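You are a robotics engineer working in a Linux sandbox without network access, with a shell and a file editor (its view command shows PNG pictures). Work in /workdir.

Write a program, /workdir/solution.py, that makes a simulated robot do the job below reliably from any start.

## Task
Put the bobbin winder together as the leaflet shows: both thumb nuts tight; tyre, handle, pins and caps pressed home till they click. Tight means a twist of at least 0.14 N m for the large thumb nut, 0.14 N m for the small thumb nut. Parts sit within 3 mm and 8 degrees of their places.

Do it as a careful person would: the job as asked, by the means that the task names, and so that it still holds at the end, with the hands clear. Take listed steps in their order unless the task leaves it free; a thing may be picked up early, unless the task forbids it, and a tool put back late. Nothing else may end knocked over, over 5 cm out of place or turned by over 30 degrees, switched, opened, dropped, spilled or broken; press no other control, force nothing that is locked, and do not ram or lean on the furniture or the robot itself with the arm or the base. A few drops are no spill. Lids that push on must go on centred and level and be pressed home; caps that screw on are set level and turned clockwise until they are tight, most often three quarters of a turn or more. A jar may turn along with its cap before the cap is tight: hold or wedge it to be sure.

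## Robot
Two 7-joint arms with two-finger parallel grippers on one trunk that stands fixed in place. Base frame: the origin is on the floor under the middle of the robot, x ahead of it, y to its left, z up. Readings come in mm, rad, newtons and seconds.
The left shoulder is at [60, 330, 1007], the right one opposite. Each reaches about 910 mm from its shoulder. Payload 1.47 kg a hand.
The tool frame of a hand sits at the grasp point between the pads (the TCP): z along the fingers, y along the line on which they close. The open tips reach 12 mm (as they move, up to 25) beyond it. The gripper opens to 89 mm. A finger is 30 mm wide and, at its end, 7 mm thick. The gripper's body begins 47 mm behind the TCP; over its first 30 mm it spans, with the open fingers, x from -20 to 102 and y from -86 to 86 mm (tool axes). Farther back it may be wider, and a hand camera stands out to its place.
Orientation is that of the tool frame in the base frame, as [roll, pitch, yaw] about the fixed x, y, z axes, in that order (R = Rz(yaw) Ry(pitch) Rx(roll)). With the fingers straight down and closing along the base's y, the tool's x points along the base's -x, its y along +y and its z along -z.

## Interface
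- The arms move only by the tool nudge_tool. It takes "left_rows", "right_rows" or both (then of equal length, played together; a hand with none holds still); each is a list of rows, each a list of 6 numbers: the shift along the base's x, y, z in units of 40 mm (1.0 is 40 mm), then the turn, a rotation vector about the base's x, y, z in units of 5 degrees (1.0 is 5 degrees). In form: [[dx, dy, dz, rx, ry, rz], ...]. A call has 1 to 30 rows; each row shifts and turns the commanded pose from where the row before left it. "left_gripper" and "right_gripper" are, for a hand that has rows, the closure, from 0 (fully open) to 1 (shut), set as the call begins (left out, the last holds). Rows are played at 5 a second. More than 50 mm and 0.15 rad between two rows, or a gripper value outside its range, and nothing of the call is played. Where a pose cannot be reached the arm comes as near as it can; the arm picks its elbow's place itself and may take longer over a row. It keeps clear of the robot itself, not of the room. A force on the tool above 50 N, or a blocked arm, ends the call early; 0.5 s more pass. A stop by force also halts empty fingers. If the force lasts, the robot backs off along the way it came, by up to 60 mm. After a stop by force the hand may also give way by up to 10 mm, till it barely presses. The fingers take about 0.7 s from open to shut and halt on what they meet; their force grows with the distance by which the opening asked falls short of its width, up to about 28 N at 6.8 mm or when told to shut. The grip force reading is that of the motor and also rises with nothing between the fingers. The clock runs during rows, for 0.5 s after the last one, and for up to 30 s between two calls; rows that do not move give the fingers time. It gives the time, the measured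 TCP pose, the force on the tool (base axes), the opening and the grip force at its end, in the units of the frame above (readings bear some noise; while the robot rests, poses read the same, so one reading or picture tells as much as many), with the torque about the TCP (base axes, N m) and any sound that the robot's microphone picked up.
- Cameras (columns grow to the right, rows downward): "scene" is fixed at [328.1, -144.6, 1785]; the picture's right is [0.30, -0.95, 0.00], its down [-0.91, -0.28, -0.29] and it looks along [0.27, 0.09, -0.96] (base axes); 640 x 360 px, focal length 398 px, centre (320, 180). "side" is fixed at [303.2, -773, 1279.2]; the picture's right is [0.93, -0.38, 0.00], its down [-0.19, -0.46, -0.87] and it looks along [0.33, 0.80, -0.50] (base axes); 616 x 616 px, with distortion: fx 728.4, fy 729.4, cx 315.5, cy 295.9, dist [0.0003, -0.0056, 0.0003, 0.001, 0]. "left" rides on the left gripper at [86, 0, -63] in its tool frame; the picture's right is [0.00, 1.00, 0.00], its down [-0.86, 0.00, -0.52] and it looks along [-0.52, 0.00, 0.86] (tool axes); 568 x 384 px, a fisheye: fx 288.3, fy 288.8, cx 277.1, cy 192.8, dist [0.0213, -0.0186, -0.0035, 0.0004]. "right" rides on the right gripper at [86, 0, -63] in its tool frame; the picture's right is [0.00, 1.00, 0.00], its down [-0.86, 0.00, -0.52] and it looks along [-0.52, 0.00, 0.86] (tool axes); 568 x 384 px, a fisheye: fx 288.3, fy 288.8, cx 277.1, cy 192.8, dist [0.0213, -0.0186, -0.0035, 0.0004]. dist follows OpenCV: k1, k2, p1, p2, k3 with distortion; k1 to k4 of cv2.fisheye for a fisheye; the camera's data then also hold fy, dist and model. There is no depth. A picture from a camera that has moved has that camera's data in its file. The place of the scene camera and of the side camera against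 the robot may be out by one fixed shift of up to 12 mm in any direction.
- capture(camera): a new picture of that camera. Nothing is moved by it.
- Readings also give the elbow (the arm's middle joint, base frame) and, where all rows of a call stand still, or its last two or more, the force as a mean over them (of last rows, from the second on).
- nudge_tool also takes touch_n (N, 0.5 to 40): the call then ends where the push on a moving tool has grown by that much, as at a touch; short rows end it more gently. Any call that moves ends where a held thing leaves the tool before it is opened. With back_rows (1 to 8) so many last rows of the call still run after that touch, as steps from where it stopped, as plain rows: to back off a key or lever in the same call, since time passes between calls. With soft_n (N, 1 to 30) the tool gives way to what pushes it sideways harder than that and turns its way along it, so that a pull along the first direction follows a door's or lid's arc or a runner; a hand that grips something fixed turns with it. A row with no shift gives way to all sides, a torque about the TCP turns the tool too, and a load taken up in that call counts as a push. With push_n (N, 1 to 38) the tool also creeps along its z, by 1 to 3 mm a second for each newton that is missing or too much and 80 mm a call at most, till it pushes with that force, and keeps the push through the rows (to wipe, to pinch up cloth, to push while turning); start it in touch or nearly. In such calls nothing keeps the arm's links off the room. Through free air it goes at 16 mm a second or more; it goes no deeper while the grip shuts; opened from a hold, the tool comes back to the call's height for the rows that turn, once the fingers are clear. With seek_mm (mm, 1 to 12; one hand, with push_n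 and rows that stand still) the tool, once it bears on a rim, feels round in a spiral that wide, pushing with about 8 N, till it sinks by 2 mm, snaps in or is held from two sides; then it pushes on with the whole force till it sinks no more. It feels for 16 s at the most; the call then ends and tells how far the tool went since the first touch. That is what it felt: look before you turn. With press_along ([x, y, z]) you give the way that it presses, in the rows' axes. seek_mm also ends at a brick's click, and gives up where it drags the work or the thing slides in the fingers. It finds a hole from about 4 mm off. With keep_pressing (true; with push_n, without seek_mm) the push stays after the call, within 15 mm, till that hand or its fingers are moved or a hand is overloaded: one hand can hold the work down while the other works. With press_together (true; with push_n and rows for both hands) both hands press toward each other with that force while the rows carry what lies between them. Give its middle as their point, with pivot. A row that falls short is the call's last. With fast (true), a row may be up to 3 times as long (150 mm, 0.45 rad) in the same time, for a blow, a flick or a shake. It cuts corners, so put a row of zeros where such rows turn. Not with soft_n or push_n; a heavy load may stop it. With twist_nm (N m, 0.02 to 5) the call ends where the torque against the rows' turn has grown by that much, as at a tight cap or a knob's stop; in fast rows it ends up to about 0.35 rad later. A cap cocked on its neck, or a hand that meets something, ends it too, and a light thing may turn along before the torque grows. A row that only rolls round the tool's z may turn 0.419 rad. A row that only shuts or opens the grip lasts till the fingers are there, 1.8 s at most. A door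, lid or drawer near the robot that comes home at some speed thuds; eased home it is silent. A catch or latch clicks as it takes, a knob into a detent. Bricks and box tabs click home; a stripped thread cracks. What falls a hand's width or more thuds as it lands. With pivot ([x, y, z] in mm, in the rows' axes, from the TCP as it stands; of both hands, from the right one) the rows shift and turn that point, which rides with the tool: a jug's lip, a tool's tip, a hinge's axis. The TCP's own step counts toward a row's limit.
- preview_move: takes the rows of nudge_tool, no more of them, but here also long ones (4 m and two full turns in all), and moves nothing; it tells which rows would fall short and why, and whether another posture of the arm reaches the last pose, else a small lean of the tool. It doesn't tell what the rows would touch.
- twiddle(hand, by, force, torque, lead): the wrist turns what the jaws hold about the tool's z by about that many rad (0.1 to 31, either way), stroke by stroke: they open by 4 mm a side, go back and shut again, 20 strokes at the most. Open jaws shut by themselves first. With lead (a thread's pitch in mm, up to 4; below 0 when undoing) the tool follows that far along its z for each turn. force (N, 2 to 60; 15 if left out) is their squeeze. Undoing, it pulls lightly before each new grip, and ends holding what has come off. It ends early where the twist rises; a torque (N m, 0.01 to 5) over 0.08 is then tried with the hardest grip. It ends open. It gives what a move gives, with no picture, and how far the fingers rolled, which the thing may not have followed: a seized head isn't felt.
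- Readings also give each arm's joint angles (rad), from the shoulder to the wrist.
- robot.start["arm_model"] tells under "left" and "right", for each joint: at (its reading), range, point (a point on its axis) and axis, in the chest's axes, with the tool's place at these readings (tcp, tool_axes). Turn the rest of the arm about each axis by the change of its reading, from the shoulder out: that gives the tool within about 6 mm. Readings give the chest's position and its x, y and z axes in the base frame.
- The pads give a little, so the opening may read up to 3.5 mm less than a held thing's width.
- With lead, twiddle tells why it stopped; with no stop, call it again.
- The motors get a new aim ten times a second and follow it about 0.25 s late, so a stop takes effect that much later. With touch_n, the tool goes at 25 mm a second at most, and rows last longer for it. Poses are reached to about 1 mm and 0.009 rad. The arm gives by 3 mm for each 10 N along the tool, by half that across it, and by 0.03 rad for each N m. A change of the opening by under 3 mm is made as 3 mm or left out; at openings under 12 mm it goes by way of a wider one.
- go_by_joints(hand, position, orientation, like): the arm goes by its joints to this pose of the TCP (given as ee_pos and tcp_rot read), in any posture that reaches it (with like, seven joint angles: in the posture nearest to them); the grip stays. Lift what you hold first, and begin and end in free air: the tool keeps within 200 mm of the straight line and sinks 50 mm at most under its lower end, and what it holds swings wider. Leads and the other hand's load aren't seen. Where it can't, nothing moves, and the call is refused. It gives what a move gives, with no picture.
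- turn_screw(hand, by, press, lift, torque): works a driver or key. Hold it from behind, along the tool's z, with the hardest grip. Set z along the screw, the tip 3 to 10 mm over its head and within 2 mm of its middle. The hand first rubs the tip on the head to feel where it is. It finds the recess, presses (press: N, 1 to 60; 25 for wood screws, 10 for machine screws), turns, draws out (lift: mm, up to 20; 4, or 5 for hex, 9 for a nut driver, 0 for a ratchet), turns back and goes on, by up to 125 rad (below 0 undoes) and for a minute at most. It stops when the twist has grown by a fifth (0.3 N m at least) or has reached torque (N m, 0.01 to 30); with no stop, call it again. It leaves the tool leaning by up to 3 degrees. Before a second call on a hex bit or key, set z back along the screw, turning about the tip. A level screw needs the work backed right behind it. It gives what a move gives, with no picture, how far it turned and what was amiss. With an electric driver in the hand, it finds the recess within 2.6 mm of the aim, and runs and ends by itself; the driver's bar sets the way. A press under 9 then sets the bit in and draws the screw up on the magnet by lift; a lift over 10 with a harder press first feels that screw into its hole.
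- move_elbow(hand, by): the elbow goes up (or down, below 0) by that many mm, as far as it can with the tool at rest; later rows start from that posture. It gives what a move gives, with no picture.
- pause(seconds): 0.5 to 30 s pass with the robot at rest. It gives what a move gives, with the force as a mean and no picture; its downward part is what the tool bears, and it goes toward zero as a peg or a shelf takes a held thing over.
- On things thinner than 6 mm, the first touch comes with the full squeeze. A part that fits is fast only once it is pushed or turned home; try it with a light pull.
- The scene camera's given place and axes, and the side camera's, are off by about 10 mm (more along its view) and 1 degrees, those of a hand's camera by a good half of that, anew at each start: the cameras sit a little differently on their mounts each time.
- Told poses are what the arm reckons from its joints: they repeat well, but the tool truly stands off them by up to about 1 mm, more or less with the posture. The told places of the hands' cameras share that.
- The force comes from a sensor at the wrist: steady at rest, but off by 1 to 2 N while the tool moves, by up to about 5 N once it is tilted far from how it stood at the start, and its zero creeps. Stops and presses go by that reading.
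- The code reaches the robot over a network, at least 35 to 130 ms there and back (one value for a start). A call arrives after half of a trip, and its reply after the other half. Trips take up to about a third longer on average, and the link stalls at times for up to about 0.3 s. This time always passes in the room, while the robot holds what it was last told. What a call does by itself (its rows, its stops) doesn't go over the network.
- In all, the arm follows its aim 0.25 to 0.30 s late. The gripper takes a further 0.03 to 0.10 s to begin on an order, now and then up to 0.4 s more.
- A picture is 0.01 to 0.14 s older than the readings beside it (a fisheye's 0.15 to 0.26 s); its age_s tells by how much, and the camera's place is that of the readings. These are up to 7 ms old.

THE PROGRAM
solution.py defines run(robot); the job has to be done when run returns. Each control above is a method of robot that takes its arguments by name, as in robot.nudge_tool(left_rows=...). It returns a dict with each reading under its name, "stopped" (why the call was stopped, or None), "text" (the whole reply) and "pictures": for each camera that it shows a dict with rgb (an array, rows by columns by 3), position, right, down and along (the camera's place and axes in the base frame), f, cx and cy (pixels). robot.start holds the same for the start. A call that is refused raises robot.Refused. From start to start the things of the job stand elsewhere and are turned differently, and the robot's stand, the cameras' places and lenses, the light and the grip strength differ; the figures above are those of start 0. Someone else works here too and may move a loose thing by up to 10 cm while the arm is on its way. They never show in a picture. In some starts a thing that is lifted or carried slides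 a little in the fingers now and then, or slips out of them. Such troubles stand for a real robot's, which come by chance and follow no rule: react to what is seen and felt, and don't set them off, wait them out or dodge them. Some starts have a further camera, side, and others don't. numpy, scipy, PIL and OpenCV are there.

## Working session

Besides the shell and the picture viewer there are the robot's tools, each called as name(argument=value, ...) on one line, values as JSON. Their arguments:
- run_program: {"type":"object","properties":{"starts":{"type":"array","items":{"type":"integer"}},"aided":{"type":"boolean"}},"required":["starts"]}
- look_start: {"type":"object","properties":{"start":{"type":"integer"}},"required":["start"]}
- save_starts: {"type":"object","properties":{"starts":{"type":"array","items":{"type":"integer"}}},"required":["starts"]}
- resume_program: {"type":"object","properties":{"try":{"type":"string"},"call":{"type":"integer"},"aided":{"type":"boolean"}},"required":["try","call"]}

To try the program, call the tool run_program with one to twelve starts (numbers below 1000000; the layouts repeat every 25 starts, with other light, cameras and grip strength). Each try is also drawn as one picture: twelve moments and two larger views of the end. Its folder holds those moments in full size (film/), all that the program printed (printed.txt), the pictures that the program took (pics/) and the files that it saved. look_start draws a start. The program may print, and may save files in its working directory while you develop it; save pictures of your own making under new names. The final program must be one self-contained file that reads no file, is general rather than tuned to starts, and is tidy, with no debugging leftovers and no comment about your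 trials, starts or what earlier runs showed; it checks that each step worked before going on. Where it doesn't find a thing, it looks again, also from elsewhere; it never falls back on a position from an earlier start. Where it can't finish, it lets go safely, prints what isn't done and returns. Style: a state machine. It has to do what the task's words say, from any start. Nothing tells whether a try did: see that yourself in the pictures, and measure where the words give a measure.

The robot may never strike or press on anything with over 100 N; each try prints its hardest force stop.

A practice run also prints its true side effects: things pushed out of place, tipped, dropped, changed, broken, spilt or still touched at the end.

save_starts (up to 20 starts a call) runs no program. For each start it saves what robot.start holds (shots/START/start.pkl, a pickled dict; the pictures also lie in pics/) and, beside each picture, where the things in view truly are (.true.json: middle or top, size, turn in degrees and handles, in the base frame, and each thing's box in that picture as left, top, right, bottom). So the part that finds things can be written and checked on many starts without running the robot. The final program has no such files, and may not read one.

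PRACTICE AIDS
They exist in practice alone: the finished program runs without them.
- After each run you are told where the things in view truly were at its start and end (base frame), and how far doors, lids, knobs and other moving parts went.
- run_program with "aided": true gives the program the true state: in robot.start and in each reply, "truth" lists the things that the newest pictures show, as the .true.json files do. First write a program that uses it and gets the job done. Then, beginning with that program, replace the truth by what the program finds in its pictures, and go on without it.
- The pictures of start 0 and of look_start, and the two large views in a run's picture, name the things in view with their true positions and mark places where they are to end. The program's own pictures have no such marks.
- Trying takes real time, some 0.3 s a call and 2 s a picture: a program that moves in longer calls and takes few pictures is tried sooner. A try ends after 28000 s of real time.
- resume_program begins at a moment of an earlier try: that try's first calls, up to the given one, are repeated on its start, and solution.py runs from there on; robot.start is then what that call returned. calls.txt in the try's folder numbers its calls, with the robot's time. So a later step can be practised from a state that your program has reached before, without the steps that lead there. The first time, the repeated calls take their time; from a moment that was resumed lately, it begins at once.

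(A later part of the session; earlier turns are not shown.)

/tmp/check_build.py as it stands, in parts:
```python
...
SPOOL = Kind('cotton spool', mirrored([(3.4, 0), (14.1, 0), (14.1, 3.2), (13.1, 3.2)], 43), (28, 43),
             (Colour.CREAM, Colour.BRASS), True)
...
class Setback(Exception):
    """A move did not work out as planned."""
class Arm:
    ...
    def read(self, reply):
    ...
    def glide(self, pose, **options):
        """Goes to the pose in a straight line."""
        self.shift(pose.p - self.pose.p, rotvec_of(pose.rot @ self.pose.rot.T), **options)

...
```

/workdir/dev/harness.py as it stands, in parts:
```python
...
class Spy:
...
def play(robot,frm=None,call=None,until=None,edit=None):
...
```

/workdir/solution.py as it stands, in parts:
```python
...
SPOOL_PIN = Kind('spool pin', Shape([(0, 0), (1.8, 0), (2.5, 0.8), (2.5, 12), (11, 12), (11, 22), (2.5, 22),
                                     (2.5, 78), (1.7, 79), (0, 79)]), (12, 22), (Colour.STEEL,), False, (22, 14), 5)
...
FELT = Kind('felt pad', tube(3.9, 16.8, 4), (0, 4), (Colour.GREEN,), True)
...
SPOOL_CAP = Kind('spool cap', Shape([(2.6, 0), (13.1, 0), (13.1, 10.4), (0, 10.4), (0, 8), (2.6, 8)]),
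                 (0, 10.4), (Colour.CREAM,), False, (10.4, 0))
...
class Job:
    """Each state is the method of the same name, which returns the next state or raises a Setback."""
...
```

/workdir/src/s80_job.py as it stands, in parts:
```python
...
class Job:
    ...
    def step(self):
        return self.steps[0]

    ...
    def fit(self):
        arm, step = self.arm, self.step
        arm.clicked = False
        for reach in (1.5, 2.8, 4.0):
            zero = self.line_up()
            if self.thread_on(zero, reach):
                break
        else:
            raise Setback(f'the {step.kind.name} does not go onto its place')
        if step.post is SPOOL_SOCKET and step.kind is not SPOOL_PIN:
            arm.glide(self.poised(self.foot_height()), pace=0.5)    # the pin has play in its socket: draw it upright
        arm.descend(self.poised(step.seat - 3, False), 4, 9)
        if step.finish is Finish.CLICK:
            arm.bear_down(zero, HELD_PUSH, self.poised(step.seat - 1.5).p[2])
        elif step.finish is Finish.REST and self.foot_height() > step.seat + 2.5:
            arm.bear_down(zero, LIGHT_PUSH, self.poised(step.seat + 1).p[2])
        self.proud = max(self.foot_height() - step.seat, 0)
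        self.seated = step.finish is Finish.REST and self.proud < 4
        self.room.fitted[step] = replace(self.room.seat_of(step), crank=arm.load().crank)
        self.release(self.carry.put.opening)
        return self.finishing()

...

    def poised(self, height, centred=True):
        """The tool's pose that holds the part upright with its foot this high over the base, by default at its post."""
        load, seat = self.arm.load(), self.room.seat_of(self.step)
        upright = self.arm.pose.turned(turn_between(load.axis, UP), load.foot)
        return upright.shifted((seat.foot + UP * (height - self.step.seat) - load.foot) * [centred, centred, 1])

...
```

run_program(starts=[138,64], aided=true)

```text
start 138: the program ran to its end; ended at 771 s after 508 calls; force stops 0; side effects: none; picture: runs/070_start138/film.png
truly, at the start (base frame, mm): brass spacer middle [627.0, 17.0, 745.0], turned -110.0 degrees; brass spacer middle [516.0, -281.0, 745.0], turned -26.0 degrees; bobbin spindle middle [845.0, -24.0, 761.0], turned 13.0 degrees; brass bobbin middle [578.0, -401.0, 746.0], turned -142.0 degrees; drive wheel middle [686.0, -434.0, 753.0], turned 145.0 degrees; tension disc middle [602.0, 230.0, 758.0], turned -90.0 degrees; tension disc middle [602.0, 290.0, 758.0], turned -90.0 degrees; tension spring middle [637.0, 119.0, 746.0], turned 46.0 degrees; felt pad middle [677.0, 245.0, 758.0], turned -90.0 degrees; cotton spool middle [772.0, 315.0, 769.0], turned -90.0 degrees; rubber tyre middle [560.0, -197.0, 750.0], turned 70.0 degrees; bobbin cap middle [672.0, -210.0, 755.0], turned -90.0 degrees; large thumb nut middle [525.0, 34.0, 747.0], turned 109.0 degrees; crank handle middle [716.0, -178.0, 757.0], turned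 28.0 degrees; small thumb nut middle [577.0, 119.0, 746.0], turned -32.0 degrees; spool pin middle [714.0, 484.0, 748.0], turned 35.0 degrees
truly, at the end (base frame, mm): brass spacer middle [627.0, 17.0, 745.0], turned -110.0 degrees; brass spacer middle [516.0, -281.0, 745.0], turned -26.0 degrees; bobbin spindle middle [845.0, -24.0, 761.0], turned 13.0 degrees; brass bobbin middle [578.0, -401.0, 746.0], turned -142.0 degrees; drive wheel middle [686.0, -434.0, 753.0], turned 145.0 degrees; tension disc middle [602.0, 230.0, 758.0], turned -90.0 degrees; tension disc middle [602.0, 290.0, 758.0], turned -90.0 degrees; tension spring middle [637.0, 119.0, 746.0], turned 46.0 degrees; felt pad middle [761.0, 126.0, 781.0], turned -122.0 degrees; cotton spool middle [772.0, 315.0, 769.0], turned -90.0 degrees; rubber tyre middle [560.0, -197.0, 750.0], turned 70.0 degrees; bobbin cap middle [672.0, -210.0, 755.0], turned -90.0 degrees; large thumb nut middle [525.0, 34.0, 747.0], turned 109.0 degrees; crank handle middle [716.0, -178.0, 757.0], turned 28.0 degrees; small thumb nut middle [577.0, 119.0, 746.0], turned -32.0 degrees; spool pin middle [768.0, 132.0, 796.0], turned 86.0 degrees

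start 64: the program ran to its end; ended at 878 s after 569 calls; force stops 0; side effects: none; picture: runs/070_start64/film.png
truly, at the start (base frame, mm): brass spacer middle [908.0, -211.0, 745.0], turned -179.0 degrees; brass spacer middle [544.0, -145.0, 745.0], turned 66.0 degrees; bobbin spindle middle [632.0, 27.0, 761.0], turned 63.0 degrees; brass bobbin middle [734.0, -73.0, 754.0], turned 125.0 degrees; drive wheel middle [668.0, -333.0, 758.0], turned -152.0 degrees; tension disc middle [602.0, 280.0, 758.0], turned -90.0 degrees; tension disc middle [602.0, 340.0, 758.0], turned -90.0 degrees; tension spring middle [584.0, 169.0, 746.0], turned -78.0 degrees; felt pad middle [677.0, 295.0, 758.0], turned -90.0 degrees; cotton spool middle [772.0, 365.0, 769.0], turned -90.0 degrees; rubber tyre middle [800.0, -72.0, 752.0], turned 134.0 degrees; bobbin cap middle [672.0, -160.0, 755.0], turned -90.0 degrees; large thumb nut middle [535.0, -216.0, 747.0], turned 129.0 degrees; crank handle middle [613.0, -200.0, 757.0], turned 103.0 degrees; small thumb nut middle [633.0, 194.0, 746.0], turned 7.0 degrees; spool pin middle [778.0, 250.0, 751.0], turned -36.0 degrees
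truly, at the end (base frame, mm): brass spacer middle [908.0, -211.0, 745.0], turned -179.0 degrees; brass spacer middle [544.0, -145.0, 745.0], turned 66.0 degrees; bobbin spindle middle [566.0, 28.0, 761.0], turned 64.0 degrees; brass bobbin middle [734.0, -73.0, 754.0], turned 125.0 degrees; drive wheel middle [668.0, -333.0, 758.0], turned -152.0 degrees; tension disc middle [602.0, 280.0, 758.0], turned -90.0 degrees; tension disc middle [602.0, 340.0, 758.0], turned -90.0 degrees; tension spring middle [584.0, 169.0, 746.0], turned -78.0 degrees; felt pad middle [768.0, 191.0, 780.0], turned -112.0 degrees; cotton spool middle [772.0, 365.0, 769.0], turned -90.0 degrees; rubber tyre middle [800.0, -72.0, 752.0], turned 134.0 degrees; bobbin cap middle [672.0, -160.0, 755.0], turned -90.0 degrees; large thumb nut middle [535.0, -216.0, 747.0], turned 129.0 degrees; crank handle middle [613.0, -200.0, 757.0], turned 103.0 degrees; small thumb nut middle [633.0, 194.0, 746.0], turned 7.0 degrees; spool pin middle [768.0, 182.0, 796.0], turned -179.0 degrees
```

```bash
cd /workdir && cp dev/final_b.py solution.py; for f in runs/070_start*/out.txt; do echo $f; grep -E "CYCLE|EVENT|END|Setback|Error" $f | cut -c1-120; done
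```

```text
runs/070_start138/out.txt
CYCLE 0 A F [ 2.6 -0.9  0.7] w 5.5 jumps [0, 1, 0, 0] off [ -1.   0. -15.] pin 795.0 90.0
CYCLE 1 B F [0.1 0.1 0.4] w 5.5 jumps [0, 0, 0, 0] off [  0.   0. -15.] pin 795.0 90.0
CYCLE 2 A F [-0.1  0.   0.8] w 5.5 jumps [0, 0, 0, 0] off [  0.   0. -15.] pin 795.0 90.0
CYCLE 3 B F [-0.9  0.4 -0.4] w 5.5 jumps [0, 0, 0, 0] off [  1.   0. -15.] pin 795.0 90.0
CYCLE 4 A F [ 2.9 -0.8  0.9] w 5.5 jumps [0, 0, 0, 0] off [  0.   0. -15.] pin 795.0 90.0
CYCLE 5 B F [-0.2 -0.5 -0.3] w 5.5 jumps [0, 0, 0, 0] off [  0.  -1. -15.] pin 795.0 90.0
CYCLE 6 A F [0.  0.1 0.4] w 5.5 jumps [0, 0, 0, 0] off [ -1.  -1. -15.] pin 795.0 90.0
CYCLE 7 B F [3.  0.2 0.7] w 5.5 jumps [1, 0, 0, 0] off [ -1.   0. -15.] pin 795.0 90.0
CYCLE 8 A F [-2.3 -0.5  1.7] w 6.0 jumps [1, 0, 0, 0] off [  0.   0. -15.] pin 796.0 85.0
CYCLE 9 B F [0.1 0.  0.1] w 6.0 jumps [0, 0, 0, 0] off [  0.   0. -15.] pin 796.0 85.0
CYCLE 10 A F [-0.6  0.1  1. ] w 6.0 jumps [0, 0, 0, 0] off [  0.   1. -15.] pin 796.0 85.0
CYCLE 11 B F [ 0.6  0.2 -0.5] w 6.0 jumps [0, 0, 0, 0] off [  0.   0. -15.] pin 796.0 85.0
CYCLE 12 A F [0.2 0.2 0.8] w 6.0 jumps [0, 0, 0, 0] off [  0.   0. -15.] pin 796.0 85.0
CYCLE 13 B F [-0.2 -0.1  0.2] w 6.0 jumps [1, 0, 0, 0] off [  1.   0. -15.] pin 796.0 85.0
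CYCLE 14 A F [-0.2  0.   0.5] w 6.0 jumps [0, 0, 0, 0] off [  1.   0. -16.] pin 796.0 85.0
CYCLE 15 B F [ 1.8 -0.1  0.6] w 6.0 jumps [0, 1, 0, 0] off [  0.   0. -15.] pin 796.0 86.0
CYCLE 16 A F [ 0.4 -0.1  0.9] w 6.0 jumps [0, 0, 0, 0] off [  0.   0. -15.] pin 796.0 86.0
CYCLE 17 B F [0.  0.  0.3] w 6.0 jumps [0, 0, 0, 0] off [ -1.   0. -15.] pin 796.0 86.0
CYCLE 18 A F [-1.7 -0.3  3. ] w 6.0 jumps [0, 0, 0, 0] off [ -1.   0. -15.] pin 796.0 86.0
CYCLE 19 B F [ 0.3 -0.3 -0.2] w 6.0 jumps [0, 0, 0, 0] off [  0.   0. -15.] pin 796.0 86.0
CYCLE 20 A F [ 0.9 -0.5 -0.3] w 6.0 jumps [1, -1, 1, 0] off [ -7.  -6. -15.] pin 796.0 86.0
EVENT
END t=771 cpu=61
runs/070_start64/out.txt
CYCLE 0 A F [-1.1  0.7  1.9] w 5.6 jumps [0, 0, 0, 0] off [  0.   0. -15.] pin 795.0 -180.0
CYCLE 1 B F [ 0.  -0.7  0.2] w 5.6 jumps [0, 0, 0, 0] off [  0.   1. -15.] pin 795.0 -180.0
CYCLE 2 A F [-0.1  0.1  0.3] w 5.6 jumps [0, 0, -1, 0] off [  0.   0. -15.] pin 795.0 -180.0
CYCLE 3 B F [-0.1 -0.1 -0.4] w 5.6 jumps [0, 0, 0, 0] off [ -1.   0. -15.] pin 795.0 -180.0
CYCLE 4 A F [-0.8  0.1  2.9] w 5.6 jumps [0, 0, 0, 0] off [  0.   0. -16.] pin 796.0 -180.0
CYCLE 5 B F [0.2 0.5 0.4] w 5.6 jumps [0, 0, 0, 0] off [ -1.   0. -16.] pin 796.0 180.0
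CYCLE 6 A F [0.  0.  0.8] w 5.6 jumps [0, 0, 25, 0] off [ -1.   0. -16.] pin 796.0 180.0
CYCLE 7 B F [-0.5 -0.7  0.4] w 5.6 jumps [0, 0, 0, 0] off [  0.   1. -16.] pin 796.0 180.0
CYCLE 8 A F [-0.3  0.9  1.2] w 5.6 jumps [0, 0, 0, 0] off [  0.   0. -16.] pin 796.0 180.0
CYCLE 9 B F [ 0.  -0.2 -0.4] w 5.6 jumps [0, 0, 0, 0] off [  0.   0. -16.] pin 796.0 180.0
CYCLE 10 A F [0.1 0.1 0.4] w 5.6 jumps [0, 0, 0, 0] off [ -1.   0. -16.] pin 796.0 180.0
CYCLE 11 B F [ 0.6 -0.4  0.4] w 5.6 jumps [0, 0, 0, 0] off [ -1.   0. -16.] pin 796.0 180.0
CYCLE 12 A F [0.3 0.6 0.3] w 5.6 jumps [1, -1, 0, 0] off [  0.   0. -16.] pin 796.0 180.0
CYCLE 13 B F [ 1.8 -1.5  0.4] w 5.6 jumps [-1, 0, 0, 0] off [  0.   0. -16.] pin 796.0 180.0
CYCLE 14 A F [-0.1 -0.3 -0.5] w 5.6 jumps [0, 0, 0, 0] off [  0.   0. -16.] pin 796.0 180.0
CYCLE 15 B F [-0.3  0.2  0.7] w 5.6 jumps [0, 0, 0, 0] off [  0.   0. -16.] pin 796.0 180.0
CYCLE 16 A F [ 0.1 -0.7  0.1] w 5.6 jumps [0, 0, 0, 0] off [  0.   0. -16.] pin 796.0 180.0
CYCLE 17 B F [-0.7  1.1  0.7] w 5.6 jumps [0, 0, 0, 0] off [ -1.   0. -16.] pin 796.0 180.0
CYCLE 18 A F [0.2 0.1 0.7] w 5.6 jumps [0, 0, 0, 0] off [ -1.   0. -16.] pin 796.0 180.0
CYCLE 19 B F [0.  0.1 0.3] w 5.6 jumps [0, 0, 0, 0] off [  0.   0. -16.] pin 796.0 180.0
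CYCLE 20 A F [ 0.5 -0.7  0.8] w 5.6 jumps [0, 0, 0, 0] off [  0.   0. -16.] pin 796.0 180.0
CYCLE 21 B F [-0.2 -0.1  0.2] w 5.6 jumps [1, 0, 0, 0] off [ -1.   0. -15.] pin 796.0 180.0
CYCLE 22 A F [0.1 0.  0.6] w 5.6 jumps [0, 0, 0, 0] off [  0.   0. -15.] pin 796.0 180.0
CYCLE 23 B F [ 0.6 -0.4  0.3] w 5.6 jumps [0, 0, -26, 0] off [  0.   9. -16.] pin 796.0 -179.0
EVENT
END t=878 cpu=50
```

```bash
cd /workdir && cat runs/062_start28/solution.py | sed -n '1,60p'; for f in runs/062_start*/out.txt; do echo $f $(grep -c TRIAL $f) $(grep -E "EVENT|^END" $f | tr '\n' ' '); done; grep -n -A40 "FIT.*cotton" runs/062_start28/out.txt | cut -c1-150 | head -60; grep -n -B12 -A3 "CYCLE 0 " runs/070_start64/out.txt | cut -c1-150;  grep -n -B12 -A1 "CYCLE 20 " runs/070_start138/out.txt | cut -c1-150
```

```text
import sys; sys.path.insert(0,'/workdir/dev')
from harness import *
T={}; last=[None]
do=Spy.do
def doing(s,name,a):
    r=do(s,name,a); t=r.get('truth') or []; t=t if isinstance(t,list) else sum(t.values(),[])
    for x in t:
        if isinstance(x,dict): T[x.get('name')]=x
    if s.job.room and s.job.room.part(FELT):
        now=[(T[n]['centre'],T[n]['yaw'],T[n].get('tilt')) for n in ('felt pad','spool pin') if n in T]
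        if now!=last[0]: print('      T',s.n+1,name,now)
        last[0]=now
    return r
Spy.do=doing
def off(): return norm(np.array(T['felt pad']['centre'][:2])-T['spool pin']['centre'][:2])
fit0=Job.fit
def fit(self):
    arm,step=self.arm,self.step
    if step.kind is not SPOOL: return fit0(self)
    for reach in (1.5,2.8,4.0):
        zero=self.line_up()
        if self.thread_on(zero,reach): break
    arm.glide(self.poised(self.foot_height()),pace=0.5)
    arm.descend(self.poised(step.seat+6,False),4,0)
    rng=np.random.default_rng(1)
    for i in range(110):
        style='B' if i<45 else 'A'; print('TRIAL',i,style)
        side=np.r_[rng.normal(0,0.7,2),0]
        arm.glide(self.poised(step.seat+6).shifted(side),pace=5)
        arm.descend(self.poised(step.seat+(2 if style=='B' else -3),False),4,12); print('  foot %.1f'%self.foot_height())
        arm.open_to(self.carry.put.opening)
        if i%5==4: arm.robot.capture(camera=arm.side)
        if off()>4: print('EVENT',i,style); raise SystemExit
        arm.play([STILL],0); arm.held=self.room.seat_of(step).moved(arm.pose.inverse()); 
        if i%4==3:
            arm.open_to(self.carry.put.opening); arm.glide(self.carry.put.pose.shifted(self.room.seat_of(step).centre-self.carry.put.body.centre),pace=5); arm.play([STILL],0); arm.held=self.room.seat_of(step).moved(arm.pose.inverse())
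        arm.held.centre[1]=0
    print('NO EVENT'); raise SystemExit
Job.fit=fit; Job.will_be_shut_in=lambda s,b:False
def edit(job,state): job.steps.sort(key=lambda s:s.kind not in (SPOOL_PIN,FELT,SPOOL))
def run(robot): play(robot,edit=edit,until=lambda job,s: job.count['setbacks']>3)
runs/062_start28/out.txt 110 NO EVENT END t=1119 cpu=53
runs/062_start62/out.txt 110 NO EVENT END t=1144 cpu=46
runs/062_start63/out.txt 110 NO EVENT END t=1105 cpu=52
runs/062_start64/out.txt 110 NO EVENT END t=1228 cpu=53
runs/062_start66/out.txt 110 NO EVENT END t=1148 cpu=54
runs/062_start87/out.txt 110 NO EVENT END t=1047 cpu=45
runs/062_start88/out.txt 110 NO EVENT END t=1107 cpu=56
runs/062_start90/out.txt 110 NO EVENT END t=1215 cpu=50
runs/062_start92/out.txt 110 NO EVENT END t=1054 cpu=47
runs/062_start93/out.txt 110 NO EVENT END t=1100 cpu=51
runs/062_start96/out.txt 0 END t=529 cpu=83
runs/062_start98/out.txt 110 NO EVENT END t=1087 cpu=48
104:FIT #345 cotton spool t=450 cpu=51
105-   carried 14 lift 21 off 1.0 dq [-0.05 -0.    0.09 -0.05 -0.08  0.06  0.03] None
106-   base 74 [737.11  90.39 755.73] 0.06
107-   held [ 0.19 -0.14 -0.18] 0.3 m 0.63 slid [-0.21 -0.   -0.92] 0.4 m 0.63
108-    #353 foot [30.3 91.7 75. ] F [-0.1  1.  -0.1] w 27.7 {'touch_n': 4} 
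109-      T 355 nudge_tool [([768.0, 182.0, 780.0], -95.0, 0), ([767.0, 182.0, 795.0], 135.0, 0)]
110-    #355 foot [30.1 91.7 31.4] F [0.1 0.8 0. ] w 27.7 {'touch_n': 6} 
111-    #356 foot [29.6 91.8 32.2] F [ 2.5  0.8 -1.2] w 27.7 {'touch_n': 4} 
112-TRIAL 0 B
113-      T 358 nudge_tool [([768.0, 182.0, 780.0], -95.0, 1), ([767.0, 183.0, 795.0], 135.0, 1)]
114-    #358 foot [29.8 92.6 28.1] F [ 0.4 -1.7  1.1] w 27.7 {'touch_n': 4} 
115-  foot 28.1
116-      T 360 nudge_tool [([768.0, 183.0, 780.0], -95.0, 1), ([767.0, 183.0, 795.0], 135.0, 1)]
117-    #360 tcp [27.9 94.  77.5] F [0.  1.  0.7] w 27.7  
118-TRIAL 1 B
119-      T 361 nudge_tool [([768.0, 182.0, 780.0], -95.0, 0), ([767.0, 182.0, 795.0], 135.0, 0)]
120-      T 362 nudge_tool [([768.0, 182.0, 780.0], -95.0, 1), ([767.0, 182.0, 795.0], 135.0, 1)]
121-    #362 foot [30.2 91.3 28.2] F [0.3 1.6 0.9] w 27.7 {'touch_n': 4} 
122-  foot 28.2
123-    #364 tcp [27.6 91.6 79.4] F [0.  1.1 0.4] w 27.4  
124-TRIAL 2 B
125-      T 365 nudge_tool [([768.0, 182.0, 780.0], -95.0, 0), ([767.0, 182.0, 795.0], 135.0, 0)]
126-      T 366 nudge_tool [([767.0, 182.0, 780.0], -95.0, 0), ([767.0, 182.0, 795.0], 135.0, 0)]
127-    #366 foot [29.8 91.8 28.4] F [-0.1  1.   0. ] w 27.4 {'touch_n': 4} 
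128-  foot 28.4
129-      T 367 nudge_tool [([768.0, 182.0, 780.0], -94.0, 0), ([767.0, 182.0, 795.0], 135.0, 0)]
130-    #368 tcp [27.7 92.4 81.8] F [ 0.3  1.  -0.1] w 27.4  
131-TRIAL 3 B
132-      T 369 nudge_tool [([768.0, 182.0, 780.0], -94.0, 1), ([767.0, 183.0, 795.0], 135.0, 1)]
133-    #370 foot [30.1 92.4 27.8] F [0.2 1.  0.3] w 27.4 {'touch_n': 4} 
134-  foot 27.8
135-    #372 tcp [27.8 92.9 83.7] F [0.2 1.2 0.1] w 27.4  
136-    #375 tcp [27.9 93.1 75.3] F [-0.4  1.1  0.2] w 27.4  
137-TRIAL 4 B
138-    #377 foot [30.  92.5 27.4] F [-0.3  1.6 -0.5] w 27.4 {'touch_n': 4} 
139-  foot 27.4
140-      T 380 nudge_tool [([768.0, 182.0, 780.0], -94.0, 0), ([767.0, 183.0, 795.0], 135.0, 1)]
141-    #380 tcp [27.8 93.1 76.8] F [-0.2  1.6 -0.3] w 27.4  
142-TRIAL 5 B
143-      T 381 nudge_tool [([768.0, 182.0, 780.0], -94.0, 1), ([767.0, 183.0, 795.0], 135.0, 1)]
144-    #382 foot [30.5 92.1 27. ] F [-0.1  1.  -0.2] w 27.4 {'touch_n': 4} 
95-  carry 0.6 grip 0.4 [l l10 to3 y0 top o42 c0.1] [l l10 to-3 y0 top o42 c0.1]
96-   hover [ 0.18 -0.18 -0.1 ] 0.39 17
97-    #320 tcp [-64.4 203.9  26.1] F [-0.2 -0.3  0.6] w 41.9 {'touch_n': 6} 
98-    #321 tcp [-63.6 204.   20.8] F [-0.5 -0.3  0.9] w 41.9 {'touch_n': 4} 
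99-    #322 tcp [-63.5 203.8  21.1] F [-0.1 -0.2  1.2] w 34.1  
100-FIT #323 felt pad t=435 cpu=49
101-   carried 11 lift 26 off 0.7 dq [-0.05 -0.02  0.09 -0.03 -0.08  0.05  0.04] None
102-   base 79 [736.73  90.34 756.61] -0.2
103-   held [-0.53 -0.48 -0.37] 1.0 m 0.50 slid [-2.1  -0.05 -2.67] 0.6 m 0.54
104-    #331 foot [28.7 91.7 75.2] F [-0.2 -0.3  0.7] w 34.1 {'touch_n': 4} 
105-    #334 foot [29.8 91.6 20.9] F [-1.8  0.7  2.6] w 34.1 {'touch_n': 4} 
106-    #337 tcp [27.7 93.  78.5] F [-0.3 -0.2  0.5] w 5.6  
107:CYCLE 0 A F [-1.1  0.7  1.9] w 5.6 jumps [0, 0, 0, 0] off [  0.   0. -15.] pin 795.0 -180.0
108-    #342 tcp [27.8 93.6 45. ] F [-0.7 -0.1  2.3] w 34.1  
109-    #344 tcp [27.6 93.8 46.1] F [-0.5 -0.9  0.7] w 34.1 {'touch_n': 4} 
110-    #347 tcp [28.1 93.4 79.6] F [-0.3 -0.1  0.5] w 5.6  
154-CYCLE 17 B F [0.  0.  0.3] w 6.0 jumps [0, 0, 0, 0] off [ -1.   0. -15.] pin 796.0 86.0
155-    #481 tcp [30.7 91.8 42.4] F [-0.3  0.5  0. ] w 32.4  
156-    #483 tcp [30.9 91.3 42.3] F [-1.7  0.9  2.9] w 32.4 {'touch_n': 4} 
157-    #486 tcp [30.6 91.8 77.8] F [-0.2  0.3 -0.2] w 6.0  
158-CYCLE 18 A F [-1.7 -0.3  3. ] w 6.0 jumps [0, 0, 0, 0] off [ -1.   0. -15.] pin 796.0 86.0
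159-    #491 tcp [30.  91.3 43.2] F [-0.4  0.5 -0.1] w 31.9  
160-    #493 tcp [30.8 92.  47.7] F [-0.2  0.3 -0.3] w 31.9 {'touch_n': 4} stopped in row 6 (left hand): TOUCH
161-    #496 tcp [30.5 91.5 78.3] F [-0.3 -0.2 -0.1] w 6.0  
162-CYCLE 19 B F [ 0.3 -0.3 -0.2] w 6.0 jumps [0, 0, 0, 0] off [  0.   0. -15.] pin 796.0 86.0
163-    #501 tcp [30.2 91.7 43.6] F [-0.4  0.6  0. ] w 31.9  
164-    #503 tcp [30.6 91.8 45.7] F [-0.3  0.4  0. ] w 31.9 {'touch_n': 4} stopped in row 7 (left hand): TOUCH
165-    #506 tcp [30.  91.5 79.2] F [-0.2  0.6  0.3] w 6.0  
166:CYCLE 20 A F [ 0.9 -0.5 -0.3] w 6.0 jumps [1, -1, 1, 0] off [ -7.  -6. -15.] pin 796.0 86.0
167-EVENT
```

```bash
cd /workdir && tail -9 runs/070_start64/calls.txt; tail -8 runs/070_start64/out.txt | cut -c1-150; cat > dev/probe4.py <<'E'
import numpy as np
T={}
def note(r):
    t=r.get('truth') or []; t=t if isinstance(t,list) else sum(t.values(),[])
    for x in t:
        if isinstance(x,dict): T[x.get('name')]=x
def state(): return [(T[n]['centre'],T[n]['yaw'],T[n].get('tilt')) for n in ('felt pad','spool pin') if n in T]
def run(robot):
    def go(rows,tag,**k):
        r=robot.nudge_tool(left_rows=[[*(np.array(x)/40),0,0,0] for x in rows],**k); note(r)
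        print(tag,r['clock'],r['left_ee_pos'],r['left_wrist_force'],state()); return r
    note(robot.start); note(robot.capture(camera='left')); print(state())
    Z=[0,0,0]
    go([Z]*10,'wait')
    go([Z],'grip',left_gripper=1)
    go([Z]*20,'hold')
    lv=lambda y:np.array([np.cos(np.radians(y)),np.sin(np.radians(y)),0])
    for r in (0.5,1.0,1.5,1.5,1.5,1.5,1.5,1.5):
        pts=[np.zeros(3)]+[r*lv(-y+90) for y in range(0,361,30)]+[np.zeros(3)]
        go([x for a,b in zip(pts,pts[1:]) for x in (b-a,Z)],'circle %.1f'%r)
E
cp dev/probe4.py solution.py
```

```text
561 862.8 s nudge_tool
562 863.8 s nudge_tool
563 864.9 s nudge_tool
564 866.7 s nudge_tool
565 867.8 s nudge_tool
566 869.0 s nudge_tool
567 870.3 s nudge_tool
568 876.5 s nudge_tool
569 877.8 s nudge_tool
    #557 tcp [28.3 92.7 78.7] F [0.3 0.3 0.6] w 5.6  
CYCLE 22 A F [0.1 0.  0.6] w 5.6 jumps [0, 0, 0, 0] off [  0.   0. -15.] pin 796.0 180.0
    #562 tcp [28.4 92.9 44.8] F [0.1 0.  0.8] w 32.5  
    #564 tcp [26.4 93.2 46. ] F [ 0.8 -0.2  0.8] w 32.5 {'touch_n': 4} 
    #567 tcp [27.6 93.  79.3] F [ 0.2 -0.1  1. ] w 5.6  
CYCLE 23 B F [ 0.6 -0.4  0.3] w 5.6 jumps [0, 0, -26, 0] off [  0.   9. -16.] pin 796.0 -179.0
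EVENT
END t=878 cpu=50
```

resume_program(try="070_start64", call=566, aided=true)

```text
start 64: the program ran to its end; ended at 928 s after 12 calls; force stops 0; side effects: winder pin is still touched; picture: runs/071_start64/film.png
truly, at the start (base frame, mm): brass spacer middle [908.0, -211.0, 745.0], turned -179.0 degrees; brass spacer middle [544.0, -145.0, 745.0], turned 66.0 degrees; bobbin spindle middle [632.0, 27.0, 761.0], turned 63.0 degrees; brass bobbin middle [734.0, -73.0, 754.0], turned 125.0 degrees; drive wheel middle [668.0, -333.0, 758.0], turned -152.0 degrees; tension disc middle [602.0, 280.0, 758.0], turned -90.0 degrees; tension disc middle [602.0, 340.0, 758.0], turned -90.0 degrees; tension spring middle [584.0, 169.0, 746.0], turned -78.0 degrees; felt pad middle [677.0, 295.0, 758.0], turned -90.0 degrees; cotton spool middle [772.0, 365.0, 769.0], turned -90.0 degrees; rubber tyre middle [800.0, -72.0, 752.0], turned 134.0 degrees; bobbin cap middle [672.0, -160.0, 755.0], turned -90.0 degrees; large thumb nut middle [535.0, -216.0, 747.0], turned 129.0 degrees; crank handle middle [613.0, -200.0, 757.0], turned 103.0 degrees; small thumb nut middle [633.0, 194.0, 746.0], turned 7.0 degrees; spool pin middle [778.0, 250.0, 751.0], turned -36.0 degrees
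truly, at the end (base frame, mm): brass spacer middle [908.0, -211.0, 745.0], turned -179.0 degrees; brass spacer middle [544.0, -145.0, 745.0], turned 66.0 degrees; bobbin spindle middle [566.0, 28.0, 761.0], turned 64.0 degrees; brass bobbin middle [734.0, -73.0, 754.0], turned 125.0 degrees; drive wheel middle [668.0, -333.0, 758.0], turned -152.0 degrees; tension disc middle [602.0, 280.0, 758.0], turned -90.0 degrees; tension disc middle [602.0, 340.0, 758.0], turned -90.0 degrees; tension spring middle [584.0, 169.0, 746.0], turned -78.0 degrees; felt pad middle [767.0, 182.0, 781.0], turned -87.0 degrees; cotton spool middle [772.0, 365.0, 769.0], turned -90.0 degrees; rubber tyre middle [800.0, -72.0, 752.0], turned 134.0 degrees; bobbin cap middle [672.0, -160.0, 755.0], turned -90.0 degrees; large thumb nut middle [535.0, -216.0, 747.0], turned 129.0 degrees; crank handle middle [613.0, -200.0, 757.0], turned 103.0 degrees; small thumb nut middle [633.0, 194.0, 746.0], turned 7.0 degrees; spool pin middle [768.0, 182.0, 796.0], turned 180.0 degrees
[([767.0, 182.0, 781.0], -87.0, 1), ([767.0, 182.0, 796.0], 180.0, 1)]
wait 871.8 [764.5, 183.3, 835.7] [0.5, 0.0, 0.6] [([767.0, 182.0, 781.0], -87.0, 1), ([767.0, 182.0, 796.0], 180.0, 1)]
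grip 873.0 [764.5, 183.2, 835.7] [0.3, 0.1, 0.8] [([767.0, 182.0, 781.0], -87.0, 1), ([767.0, 182.0, 796.0], 180.0, 1)]
hold 877.7 [764.5, 183.2, 835.6] [0.3, 0.1, 0.8] [([767.0, 182.0, 781.0], -87.0, 1), ([767.0, 182.0, 796.0], 180.0, 1)]
circle 0.5 883.9 [764.7, 183.2, 835.6] [-0.2, -0.1, 0.6] [([767.0, 182.0, 781.0], -87.0, 1), ([768.0, 182.0, 796.0], 180.0, 1)]
circle 1.0 890.2 [764.8, 183.2, 835.6] [-0.1, -0.8, 0.6] [([767.0, 182.0, 781.0], -87.0, 1), ([768.0, 182.0, 796.0], 180.0, 1)]
circle 1.5 896.5 [764.9, 183.2, 835.6] [0.1, -0.8, 0.8] [([767.0, 182.0, 781.0], -87.0, 2), ([768.0, 182.0, 796.0], 180.0, 2)]
circle 1.5 902.7 [765.2, 183.1, 835.9] [-1.3, -1.9, 0.8] [([767.0, 182.0, 781.0], -87.0, 2), ([768.0, 182.0, 796.0], 180.0, 2)]
circle 1.5 909.0 [765.4, 183.1, 835.9] [-0.8, -2.2, 0.7] [([767.0, 182.0, 781.0], -87.0, 2), ([768.0, 182.0, 796.0], 180.0, 2)]
circle 1.5 915.2 [765.4, 183.2, 835.9] [-0.6, -1.8, 0.7] [([767.0, 182.0, 781.0], -87.0, 2), ([768.0, 182.0, 796.0], 180.0, 2)]
circle 1.5 921.5 [765.6, 183.2, 835.9] [-0.5, -2.0, 1.0] [([767.0, 182.0, 781.0], -87.0, 2), ([768.0, 182.0, 796.0], 180.0, 2)]
circle 1.5 927.8 [765.6, 183.2, 835.9] [-0.7, -1.8, 0.8] [([767.0, 182.0, 781.0], -87.0, 2), ([768.0, 182.0, 796.0], 180.0, 2)]
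```

```bash
cd /workdir && cp dev/final_b.py solution.py; cat runs/071_start64/printed.txt
```

```text
[([767.0, 182.0, 781.0], -87.0, 1), ([767.0, 182.0, 796.0], 180.0, 1)]
wait 871.8 [764.5, 183.3, 835.7] [0.5, 0.0, 0.6] [([767.0, 182.0, 781.0], -87.0, 1), ([767.0, 182.0, 796.0], 180.0, 1)]
grip 873.0 [764.5, 183.2, 835.7] [0.3, 0.1, 0.8] [([767.0, 182.0, 781.0], -87.0, 1), ([767.0, 182.0, 796.0], 180.0, 1)]
hold 877.7 [764.5, 183.2, 835.6] [0.3, 0.1, 0.8] [([767.0, 182.0, 781.0], -87.0, 1), ([767.0, 182.0, 796.0], 180.0, 1)]
circle 0.5 883.9 [764.7, 183.2, 835.6] [-0.2, -0.1, 0.6] [([767.0, 182.0, 781.0], -87.0, 1), ([768.0, 182.0, 796.0], 180.0, 1)]
circle 1.0 890.2 [764.8, 183.2, 835.6] [-0.1, -0.8, 0.6] [([767.0, 182.0, 781.0], -87.0, 1), ([768.0, 182.0, 796.0], 180.0, 1)]
circle 1.5 896.5 [764.9, 183.2, 835.6] [0.1, -0.8, 0.8] [([767.0, 182.0, 781.0], -87.0, 2), ([768.0, 182.0, 796.0], 180.0, 2)]
circle 1.5 902.7 [765.2, 183.1, 835.9] [-1.3, -1.9, 0.8] [([767.0, 182.0, 781.0], -87.0, 2), ([768.0, 182.0, 796.0], 180.0, 2)]
circle 1.5 909.0 [765.4, 183.1, 835.9] [-0.8, -2.2, 0.7] [([767.0, 182.0, 781.0], -87.0, 2), ([768.0, 182.0, 796.0], 180.0, 2)]
circle 1.5 915.2 [765.4, 183.2, 835.9] [-0.6, -1.8, 0.7] [([767.0, 182.0, 781.0], -87.0, 2), ([768.0, 182.0, 796.0], 180.0, 2)]
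circle 1.5 921.5 [765.6, 183.2, 835.9] [-0.5, -2.0, 1.0] [([767.0, 182.0, 781.0], -87.0, 2), ([768.0, 182.0, 796.0], 180.0, 2)]
circle 1.5 927.8 [765.6, 183.2, 835.9] [-0.7, -1.8, 0.8] [([767.0, 182.0, 781.0], -87.0, 2), ([768.0, 182.0, 796.0], 180.0, 2)]
```

```bash
cd /workdir && cat runs/066_start133/printed.txt; sed -n '968,1030p' runs/066_start133/calls.txt | cut -c1-200 | awk '{printf "%s | ", $0} NR%4==0{print ""}'; echo; ls runs/066_start133/pics | head -5; ls runs/066_start133/pics | wc -l; awk '$1<=996 && /capture/' runs/066_start133/calls.txt | wc -l; sed -n 305,362p src/s80_job.py
```

```text
Fitted: spacer
Fitted: spacer
Fitted: bobbin spindle
Fitted: rubber tyre
Fitted: drive wheel
Fitted: large thumb nut
Fitted: crank handle
Fitted: tension disc
Fitted: tension disc
Fitted: tension spring
Fitted: small thumb nut
Fitted: spool pin
Fitted: thread guide
Fitted: felt pad
Fitted: cotton spool
Fitted: brass bobbin
Fitted: bobbin cap
Fitted: spool cap
The bobbin winder is put together.
968 1319.9 s nudge_tool | 969 1321.5 s go_by_joints | 970 1322.6 s pause | 971 1322.6 s capture | 
972 1325.1 s nudge_tool | 973 1326.9 s nudge_tool | 974 1327.9 s nudge_tool | 975 1331.3 s nudge_tool | 
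976 1332.4 s nudge_tool | 977 1335.8 s nudge_tool | 978 1336.8 s nudge_tool | 979 1337.8 s nudge_tool | 
980 1341.2 s nudge_tool | 981 1342.2 s nudge_tool | 982 1345.6 s nudge_tool | 983 1346.6 s nudge_tool | 
984 1350.0 s nudge_tool | 985 1351.0 s nudge_tool | 986 1354.4 s nudge_tool | 987 1355.4 s nudge_tool | 
988 1358.9 s nudge_tool | 989 1359.9 s nudge_tool | 990 1363.3 s nudge_tool | 991 1364.1 s nudge_tool | 
992 1365.2 s nudge_tool | 993 1368.7 s nudge_tool | 994 1369.7 s nudge_tool | 995 1373.1 s nudge_tool | 
996 1373.8 s nudge_tool | 997 1375.1 s nudge_tool | 998 1378.5 s nudge_tool | 999 1379.5 s nudge_tool | 
1000 1382.9 s nudge_tool | 1001 1383.9 s nudge_tool | 1002 1387.3 s nudge_tool | 1003 1388.3 s nudge_tool | 
1004 1391.7 s nudge_tool | 1005 1392.5 s nudge_tool | 1006 1393.5 s nudge_tool | 1007 1396.9 s nudge_tool | 
1008 1397.9 s nudge_tool | 1009 1401.3 s nudge_tool | 1010 1402.4 s nudge_tool | 1011 1405.8 s nudge_tool | 
1012 1406.8 s nudge_tool | 1013 1410.2 s nudge_tool | 1014 1411.2 s nudge_tool | 1015 1414.6 s nudge_tool | 
1016 1415.6 s nudge_tool | 1017 1419.0 s nudge_tool | 1018 1419.8 s nudge_tool | 1019 1420.8 s nudge_tool | 
1020 1424.3 s nudge_tool | 1021 1425.3 s nudge_tool | 1022 1428.7 s nudge_tool | 1023 1429.8 s nudge_tool | 
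1024 1433.2 s nudge_tool | 1025 1434.2 s nudge_tool | 1026 1437.6 s nudge_tool | 1027 1438.4 s nudge_tool | 
1028 1439.4 s nudge_tool | 1029 1442.8 s nudge_tool | 1030 1443.8 s nudge_tool | 
000_left.json
000_left.png
000_right.json
000_right.png
000_scene.json
338
118
    def plan(self):
        if not self.spend('moves', MOST_MOVES):
            return State.LEAVE
        body = self.target.body
        planner = self.planner(body)
        hindrance = self.hindrance(planner)
        if hindrance:
            self.errands.append(hindrance)
            return State.INSPECT
        if self.target in self.errands:
            self.errands.remove(self.target)
            self.carry = planner.aside()
            return State.PICK if self.carry else State.INSPECT
        seat = self.room.seat_of(self.step)
        self.carry = planner.first_carry(replace(seat, centre=seat.centre + UP * SEAT_SLACK))
        if not self.carry:
            raise Setback(f'there is no way to grip the {body.kind.name}')
        return State.PICK

    def hindrance(self, planner):
        """A loose neighbour that lies on the target or keeps the fingers from it, or None."""
        body = planner.body
        near = [find for find in self.finds if find.body in self.room.loose and find.body is not body
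                and find not in self.errands and not self.count[find.kind]
                and norm(find.body.centre - body.centre) < body.shape.size + find.body.shape.size + 35]
        own = Relief(body.centre, 150, np.inf)
        own.heights[own.cells(body.points())] = body.centre[2]
        gains = {find: 10.0 * np.any(find.body.points()[:, 2] > own.under(find.body.points()) + 3) for find in near}
        cost = planner.grasp_cost() if near else 0
        if cost > 7:
            gains = {find: max(gain, cost - planner.grasp_cost([find.body])) for find, gain in gains.items()}
        worst = max(gains, key=gains.get, default=None)
        if worst is None or gains[worst] < 3:
            return None
        self.count[worst.kind] += 1
        return worst

    def pick(self):
        take = self.carry.take
        arm, body = self.use(take.arm), take.body
        log('  carry %.1f grip %.1f' % (self.carry.cost, take.grip.cost), take, self.carry.put)  #DEV
        arm.travel(take.pose.shifted(UP * HOVER), self.room, take.opening)
        patch = Patch(arm.look(), body.centre, body.shape.size + 10)
        fit = refine(body.shape, [patch], Fit(body.centre, body.axis), spread=(1.2, 1.2, 0.3), lean=0.5)
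        show(patch, body.shape, fit, 'hover'); log('   hover', fit.centre - body.centre, '%.2f %.0f' % (fit.match, fit.evidence))  #DEV
        if fit.match < 0.16 and fit.evidence < -4:
            raise Setback(f'the {body.kind.name} is no longer there')
        shift = (fit.centre - body.centre) * [1, 1, 0] * np.clip(fit.match / 0.15 - 1, 0, 1)
        pose = take.pose.shifted(shift)
        arm.descend(pose, 4)
        if not arm.is_at(pose, 2.5):
            raise Setback(f'the fingers met something on their way to the {body.kind.name}')
        arm.grip(take.grip.width, body.kind.name)
        arm.held = replace(body, centre=body.centre + shift).moved(arm.pose.inverse())
        arm.held.centre[1], arm.held.axis = 0, unit(arm.held.axis * ([0, 1, 0] if take.grip.endwise else [1, 0, 1]))
        self.replace_find(self.target, None)
        arm.lift(self.room)
        on_base = (np.abs(self.room.base.into(self.carry.put.body.centre)[:2]) < BASE_HALF).all()
```

```bash
cd /workdir && grep -l "passed its limit" runs/0[4-6]*/out.txt | while read f; do echo $f; awk '/^[A-Z]+ #/{s=$0} /passed its limit/{print "   ",s; print substr($0,1,200)}' $f; done
cp -r src dev/src_066
python - <<'E'
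import sys; sys.path.insert(0,'dev')
p='src/s80_job.py'; t=open(p).read()
old="""            raise Setback(f'the {step.kind.name} does not go onto its place')
"""
new=old+"""        if step.kind is SPOOL:      # in one go and along the pin's lean: a rocking pin may shake the bare felt aside
            arm.glide(self.poised(step.seat - 0.5, 0.4), pace=12)
"""
assert t.count(old)==1; t=t.replace(old,new)
old='''    def poised(self, height, centred=True):
        """The tool's pose that holds the part upright with its foot this high over the base, by default at its post."""
'''
new='''    def poised(self, height, centred=1.0):
        """The tool's pose that holds the part upright, its foot this high, and this share of the way to its post."""
'''
assert t.count(old)==1; t=t.replace(old,new)
assert t.count('step.seat - 3, False)')==1; t=t.replace('step.seat - 3, False)','step.seat - 3, 0)')
open(p,'w').write(t)
E
diff dev/src_066/s80_job.py src/s80_job.py; grep -n "poised(" src/s80_job.py | wc -l
```

```text
runs/046_start12/out.txt
    FIT #168 spacer t=230 cpu=35
    #177 foot [-0.4  0.9  1.7] F [0.1 0.1 0.7] w 19.9 {'touch_n': 4} , the hardest at 50 N stopped in row 9 (left hand): the force on the tool passed its limit at 50 N (the readings are from after the
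runs/046_start20/out.txt
    FIT #1017 spool pin t=1534 cpu=99
    #1063 foot [31.2 91.3 -0.2] F [ 2.8 -1.4  1.3] w 21.1  heard: snap , the hardest at 50 N stopped in row 2 (left hand): the force on the tool passed its limit at 50 N (the readings are from after t
runs/051_start20/out.txt
    PRESS #1266 thread guide t=1874 cpu=27
    #1282 tcp [40.6 39.3 75.5] F [ 0.2 -0.7  1.6] w 0.0  heard: snap stopped in row 2 (left hand): the force on the tool passed its limit at 50 N (the readings are from after the stop)
runs/052_start38/out.txt
    INSPECT #1230 brass bobbin t=1842 cpu=143
    #1232 go_by_joints stopped (right hand): the force on the tool passed its limit at 55 N (the readings are from after the stop)
    INSPECT #1230 brass bobbin t=1842 cpu=143
Setback in INSPECT: the right arm was stopped on its way: stopped (right hand): the force on the tool passed its limit at 55 N (the readings are from after the stop); the commanded pose is now the mea
runs/054_start64/out.txt
    PRESS #1441 thread guide t=2090 cpu=125
    #1455 tcp [46.2 38.3 74.8] F [-1.8  0.1  4.5] w 0.0  heard: snap stopped in row 2 (left hand): the force on the tool passed its limit at 50 N (the readings are from after the stop)
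runs/057_start94/out.txt
    PRESS #1215 thread guide t=1752 cpu=87
    #1229 tcp [41.3 39.2 75.5] F [-0.3  0.5  1.5] w 0.0  heard: snap stopped in row 2 (left hand): the force on the tool passed its limit at 50 N (the readings are from after the stop)
runs/062_start87/out.txt
    FIT #208 spool pin t=264 cpu=37
    #235 foot [29.3 93.3 -1.7] F [ 2.3 -0.7  0.5] w 21.3  heard: snap stopped in row 1 (left hand): the force on the tool passed its limit at 50 N (the readings are from after the stop)
runs/063_start121/out.txt
    FIT #260 spacer t=348 cpu=45
    #269 foot [  0.3 -60.4   1.3] F [ 1.4 -0.7  1.6] w 19.2 {'touch_n': 4} stopped in row 9 (left hand): the force on the tool passed its limit at 50 N (the readings are from after the stop)
391a392,393
>         if step.kind is SPOOL:      # in one go and along the pin's lean: a rocking pin may shake the bare felt aside
>             arm.glide(self.poised(step.seat - 0.5, 0.4), pace=12)
394c396
<         arm.descend(self.poised(step.seat - 3, False), 4, 9)
---
>         arm.descend(self.poised(step.seat - 3, 0), 4, 9)
466,467c468,469
<     def poised(self, height, centred=True):
<         """The tool's pose that holds the part upright with its foot this high over the base, by default at its post."""
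---
>     def poised(self, height, centred=1.0):
>         """The tool's pose that holds the part upright, its foot this high, and this share of the way to its post."""
10
```

```bash
cd /workdir && cat > dev/probe5.py <<'E'
import sys; sys.path.insert(0,'/workdir/dev')
from harness import *
T={}
do=Spy.do
def doing(s,name,a):
    r=do(s,name,a); t=r.get('truth') or []; t=t if isinstance(t,list) else sum(t.values(),[])
    for x in t:
        if isinstance(x,dict): T[x.get('name')]=x
    arm=s.job.arm
    if name=='nudge_tool' and arm.held is not None and arm.held.kind is SPOOL:
        print('      T',s.n+1,r['clock'],r[arm.side+'_ee_pos'],r[arm.side+'_wrist_force'],[(T[n]['centre'],T[n]['yaw'],T[n].get('tilt')) for n in ('felt pad','spool pin','cotton spool') if n in T])
    return r
Spy.do=doing
Job.will_be_shut_in=lambda s,b:False
KEEP=(SPOOL_PIN,FELT,SPOOL,SPOOL_CAP)
def edit(job,state): job.steps.sort(key=lambda s:s.kind not in KEEP)
def run(robot): play(robot,edit=edit,until=lambda job,s: job.step.kind not in KEEP)
E
cp dev/probe5.py solution.py
```

```text
(no output)
```

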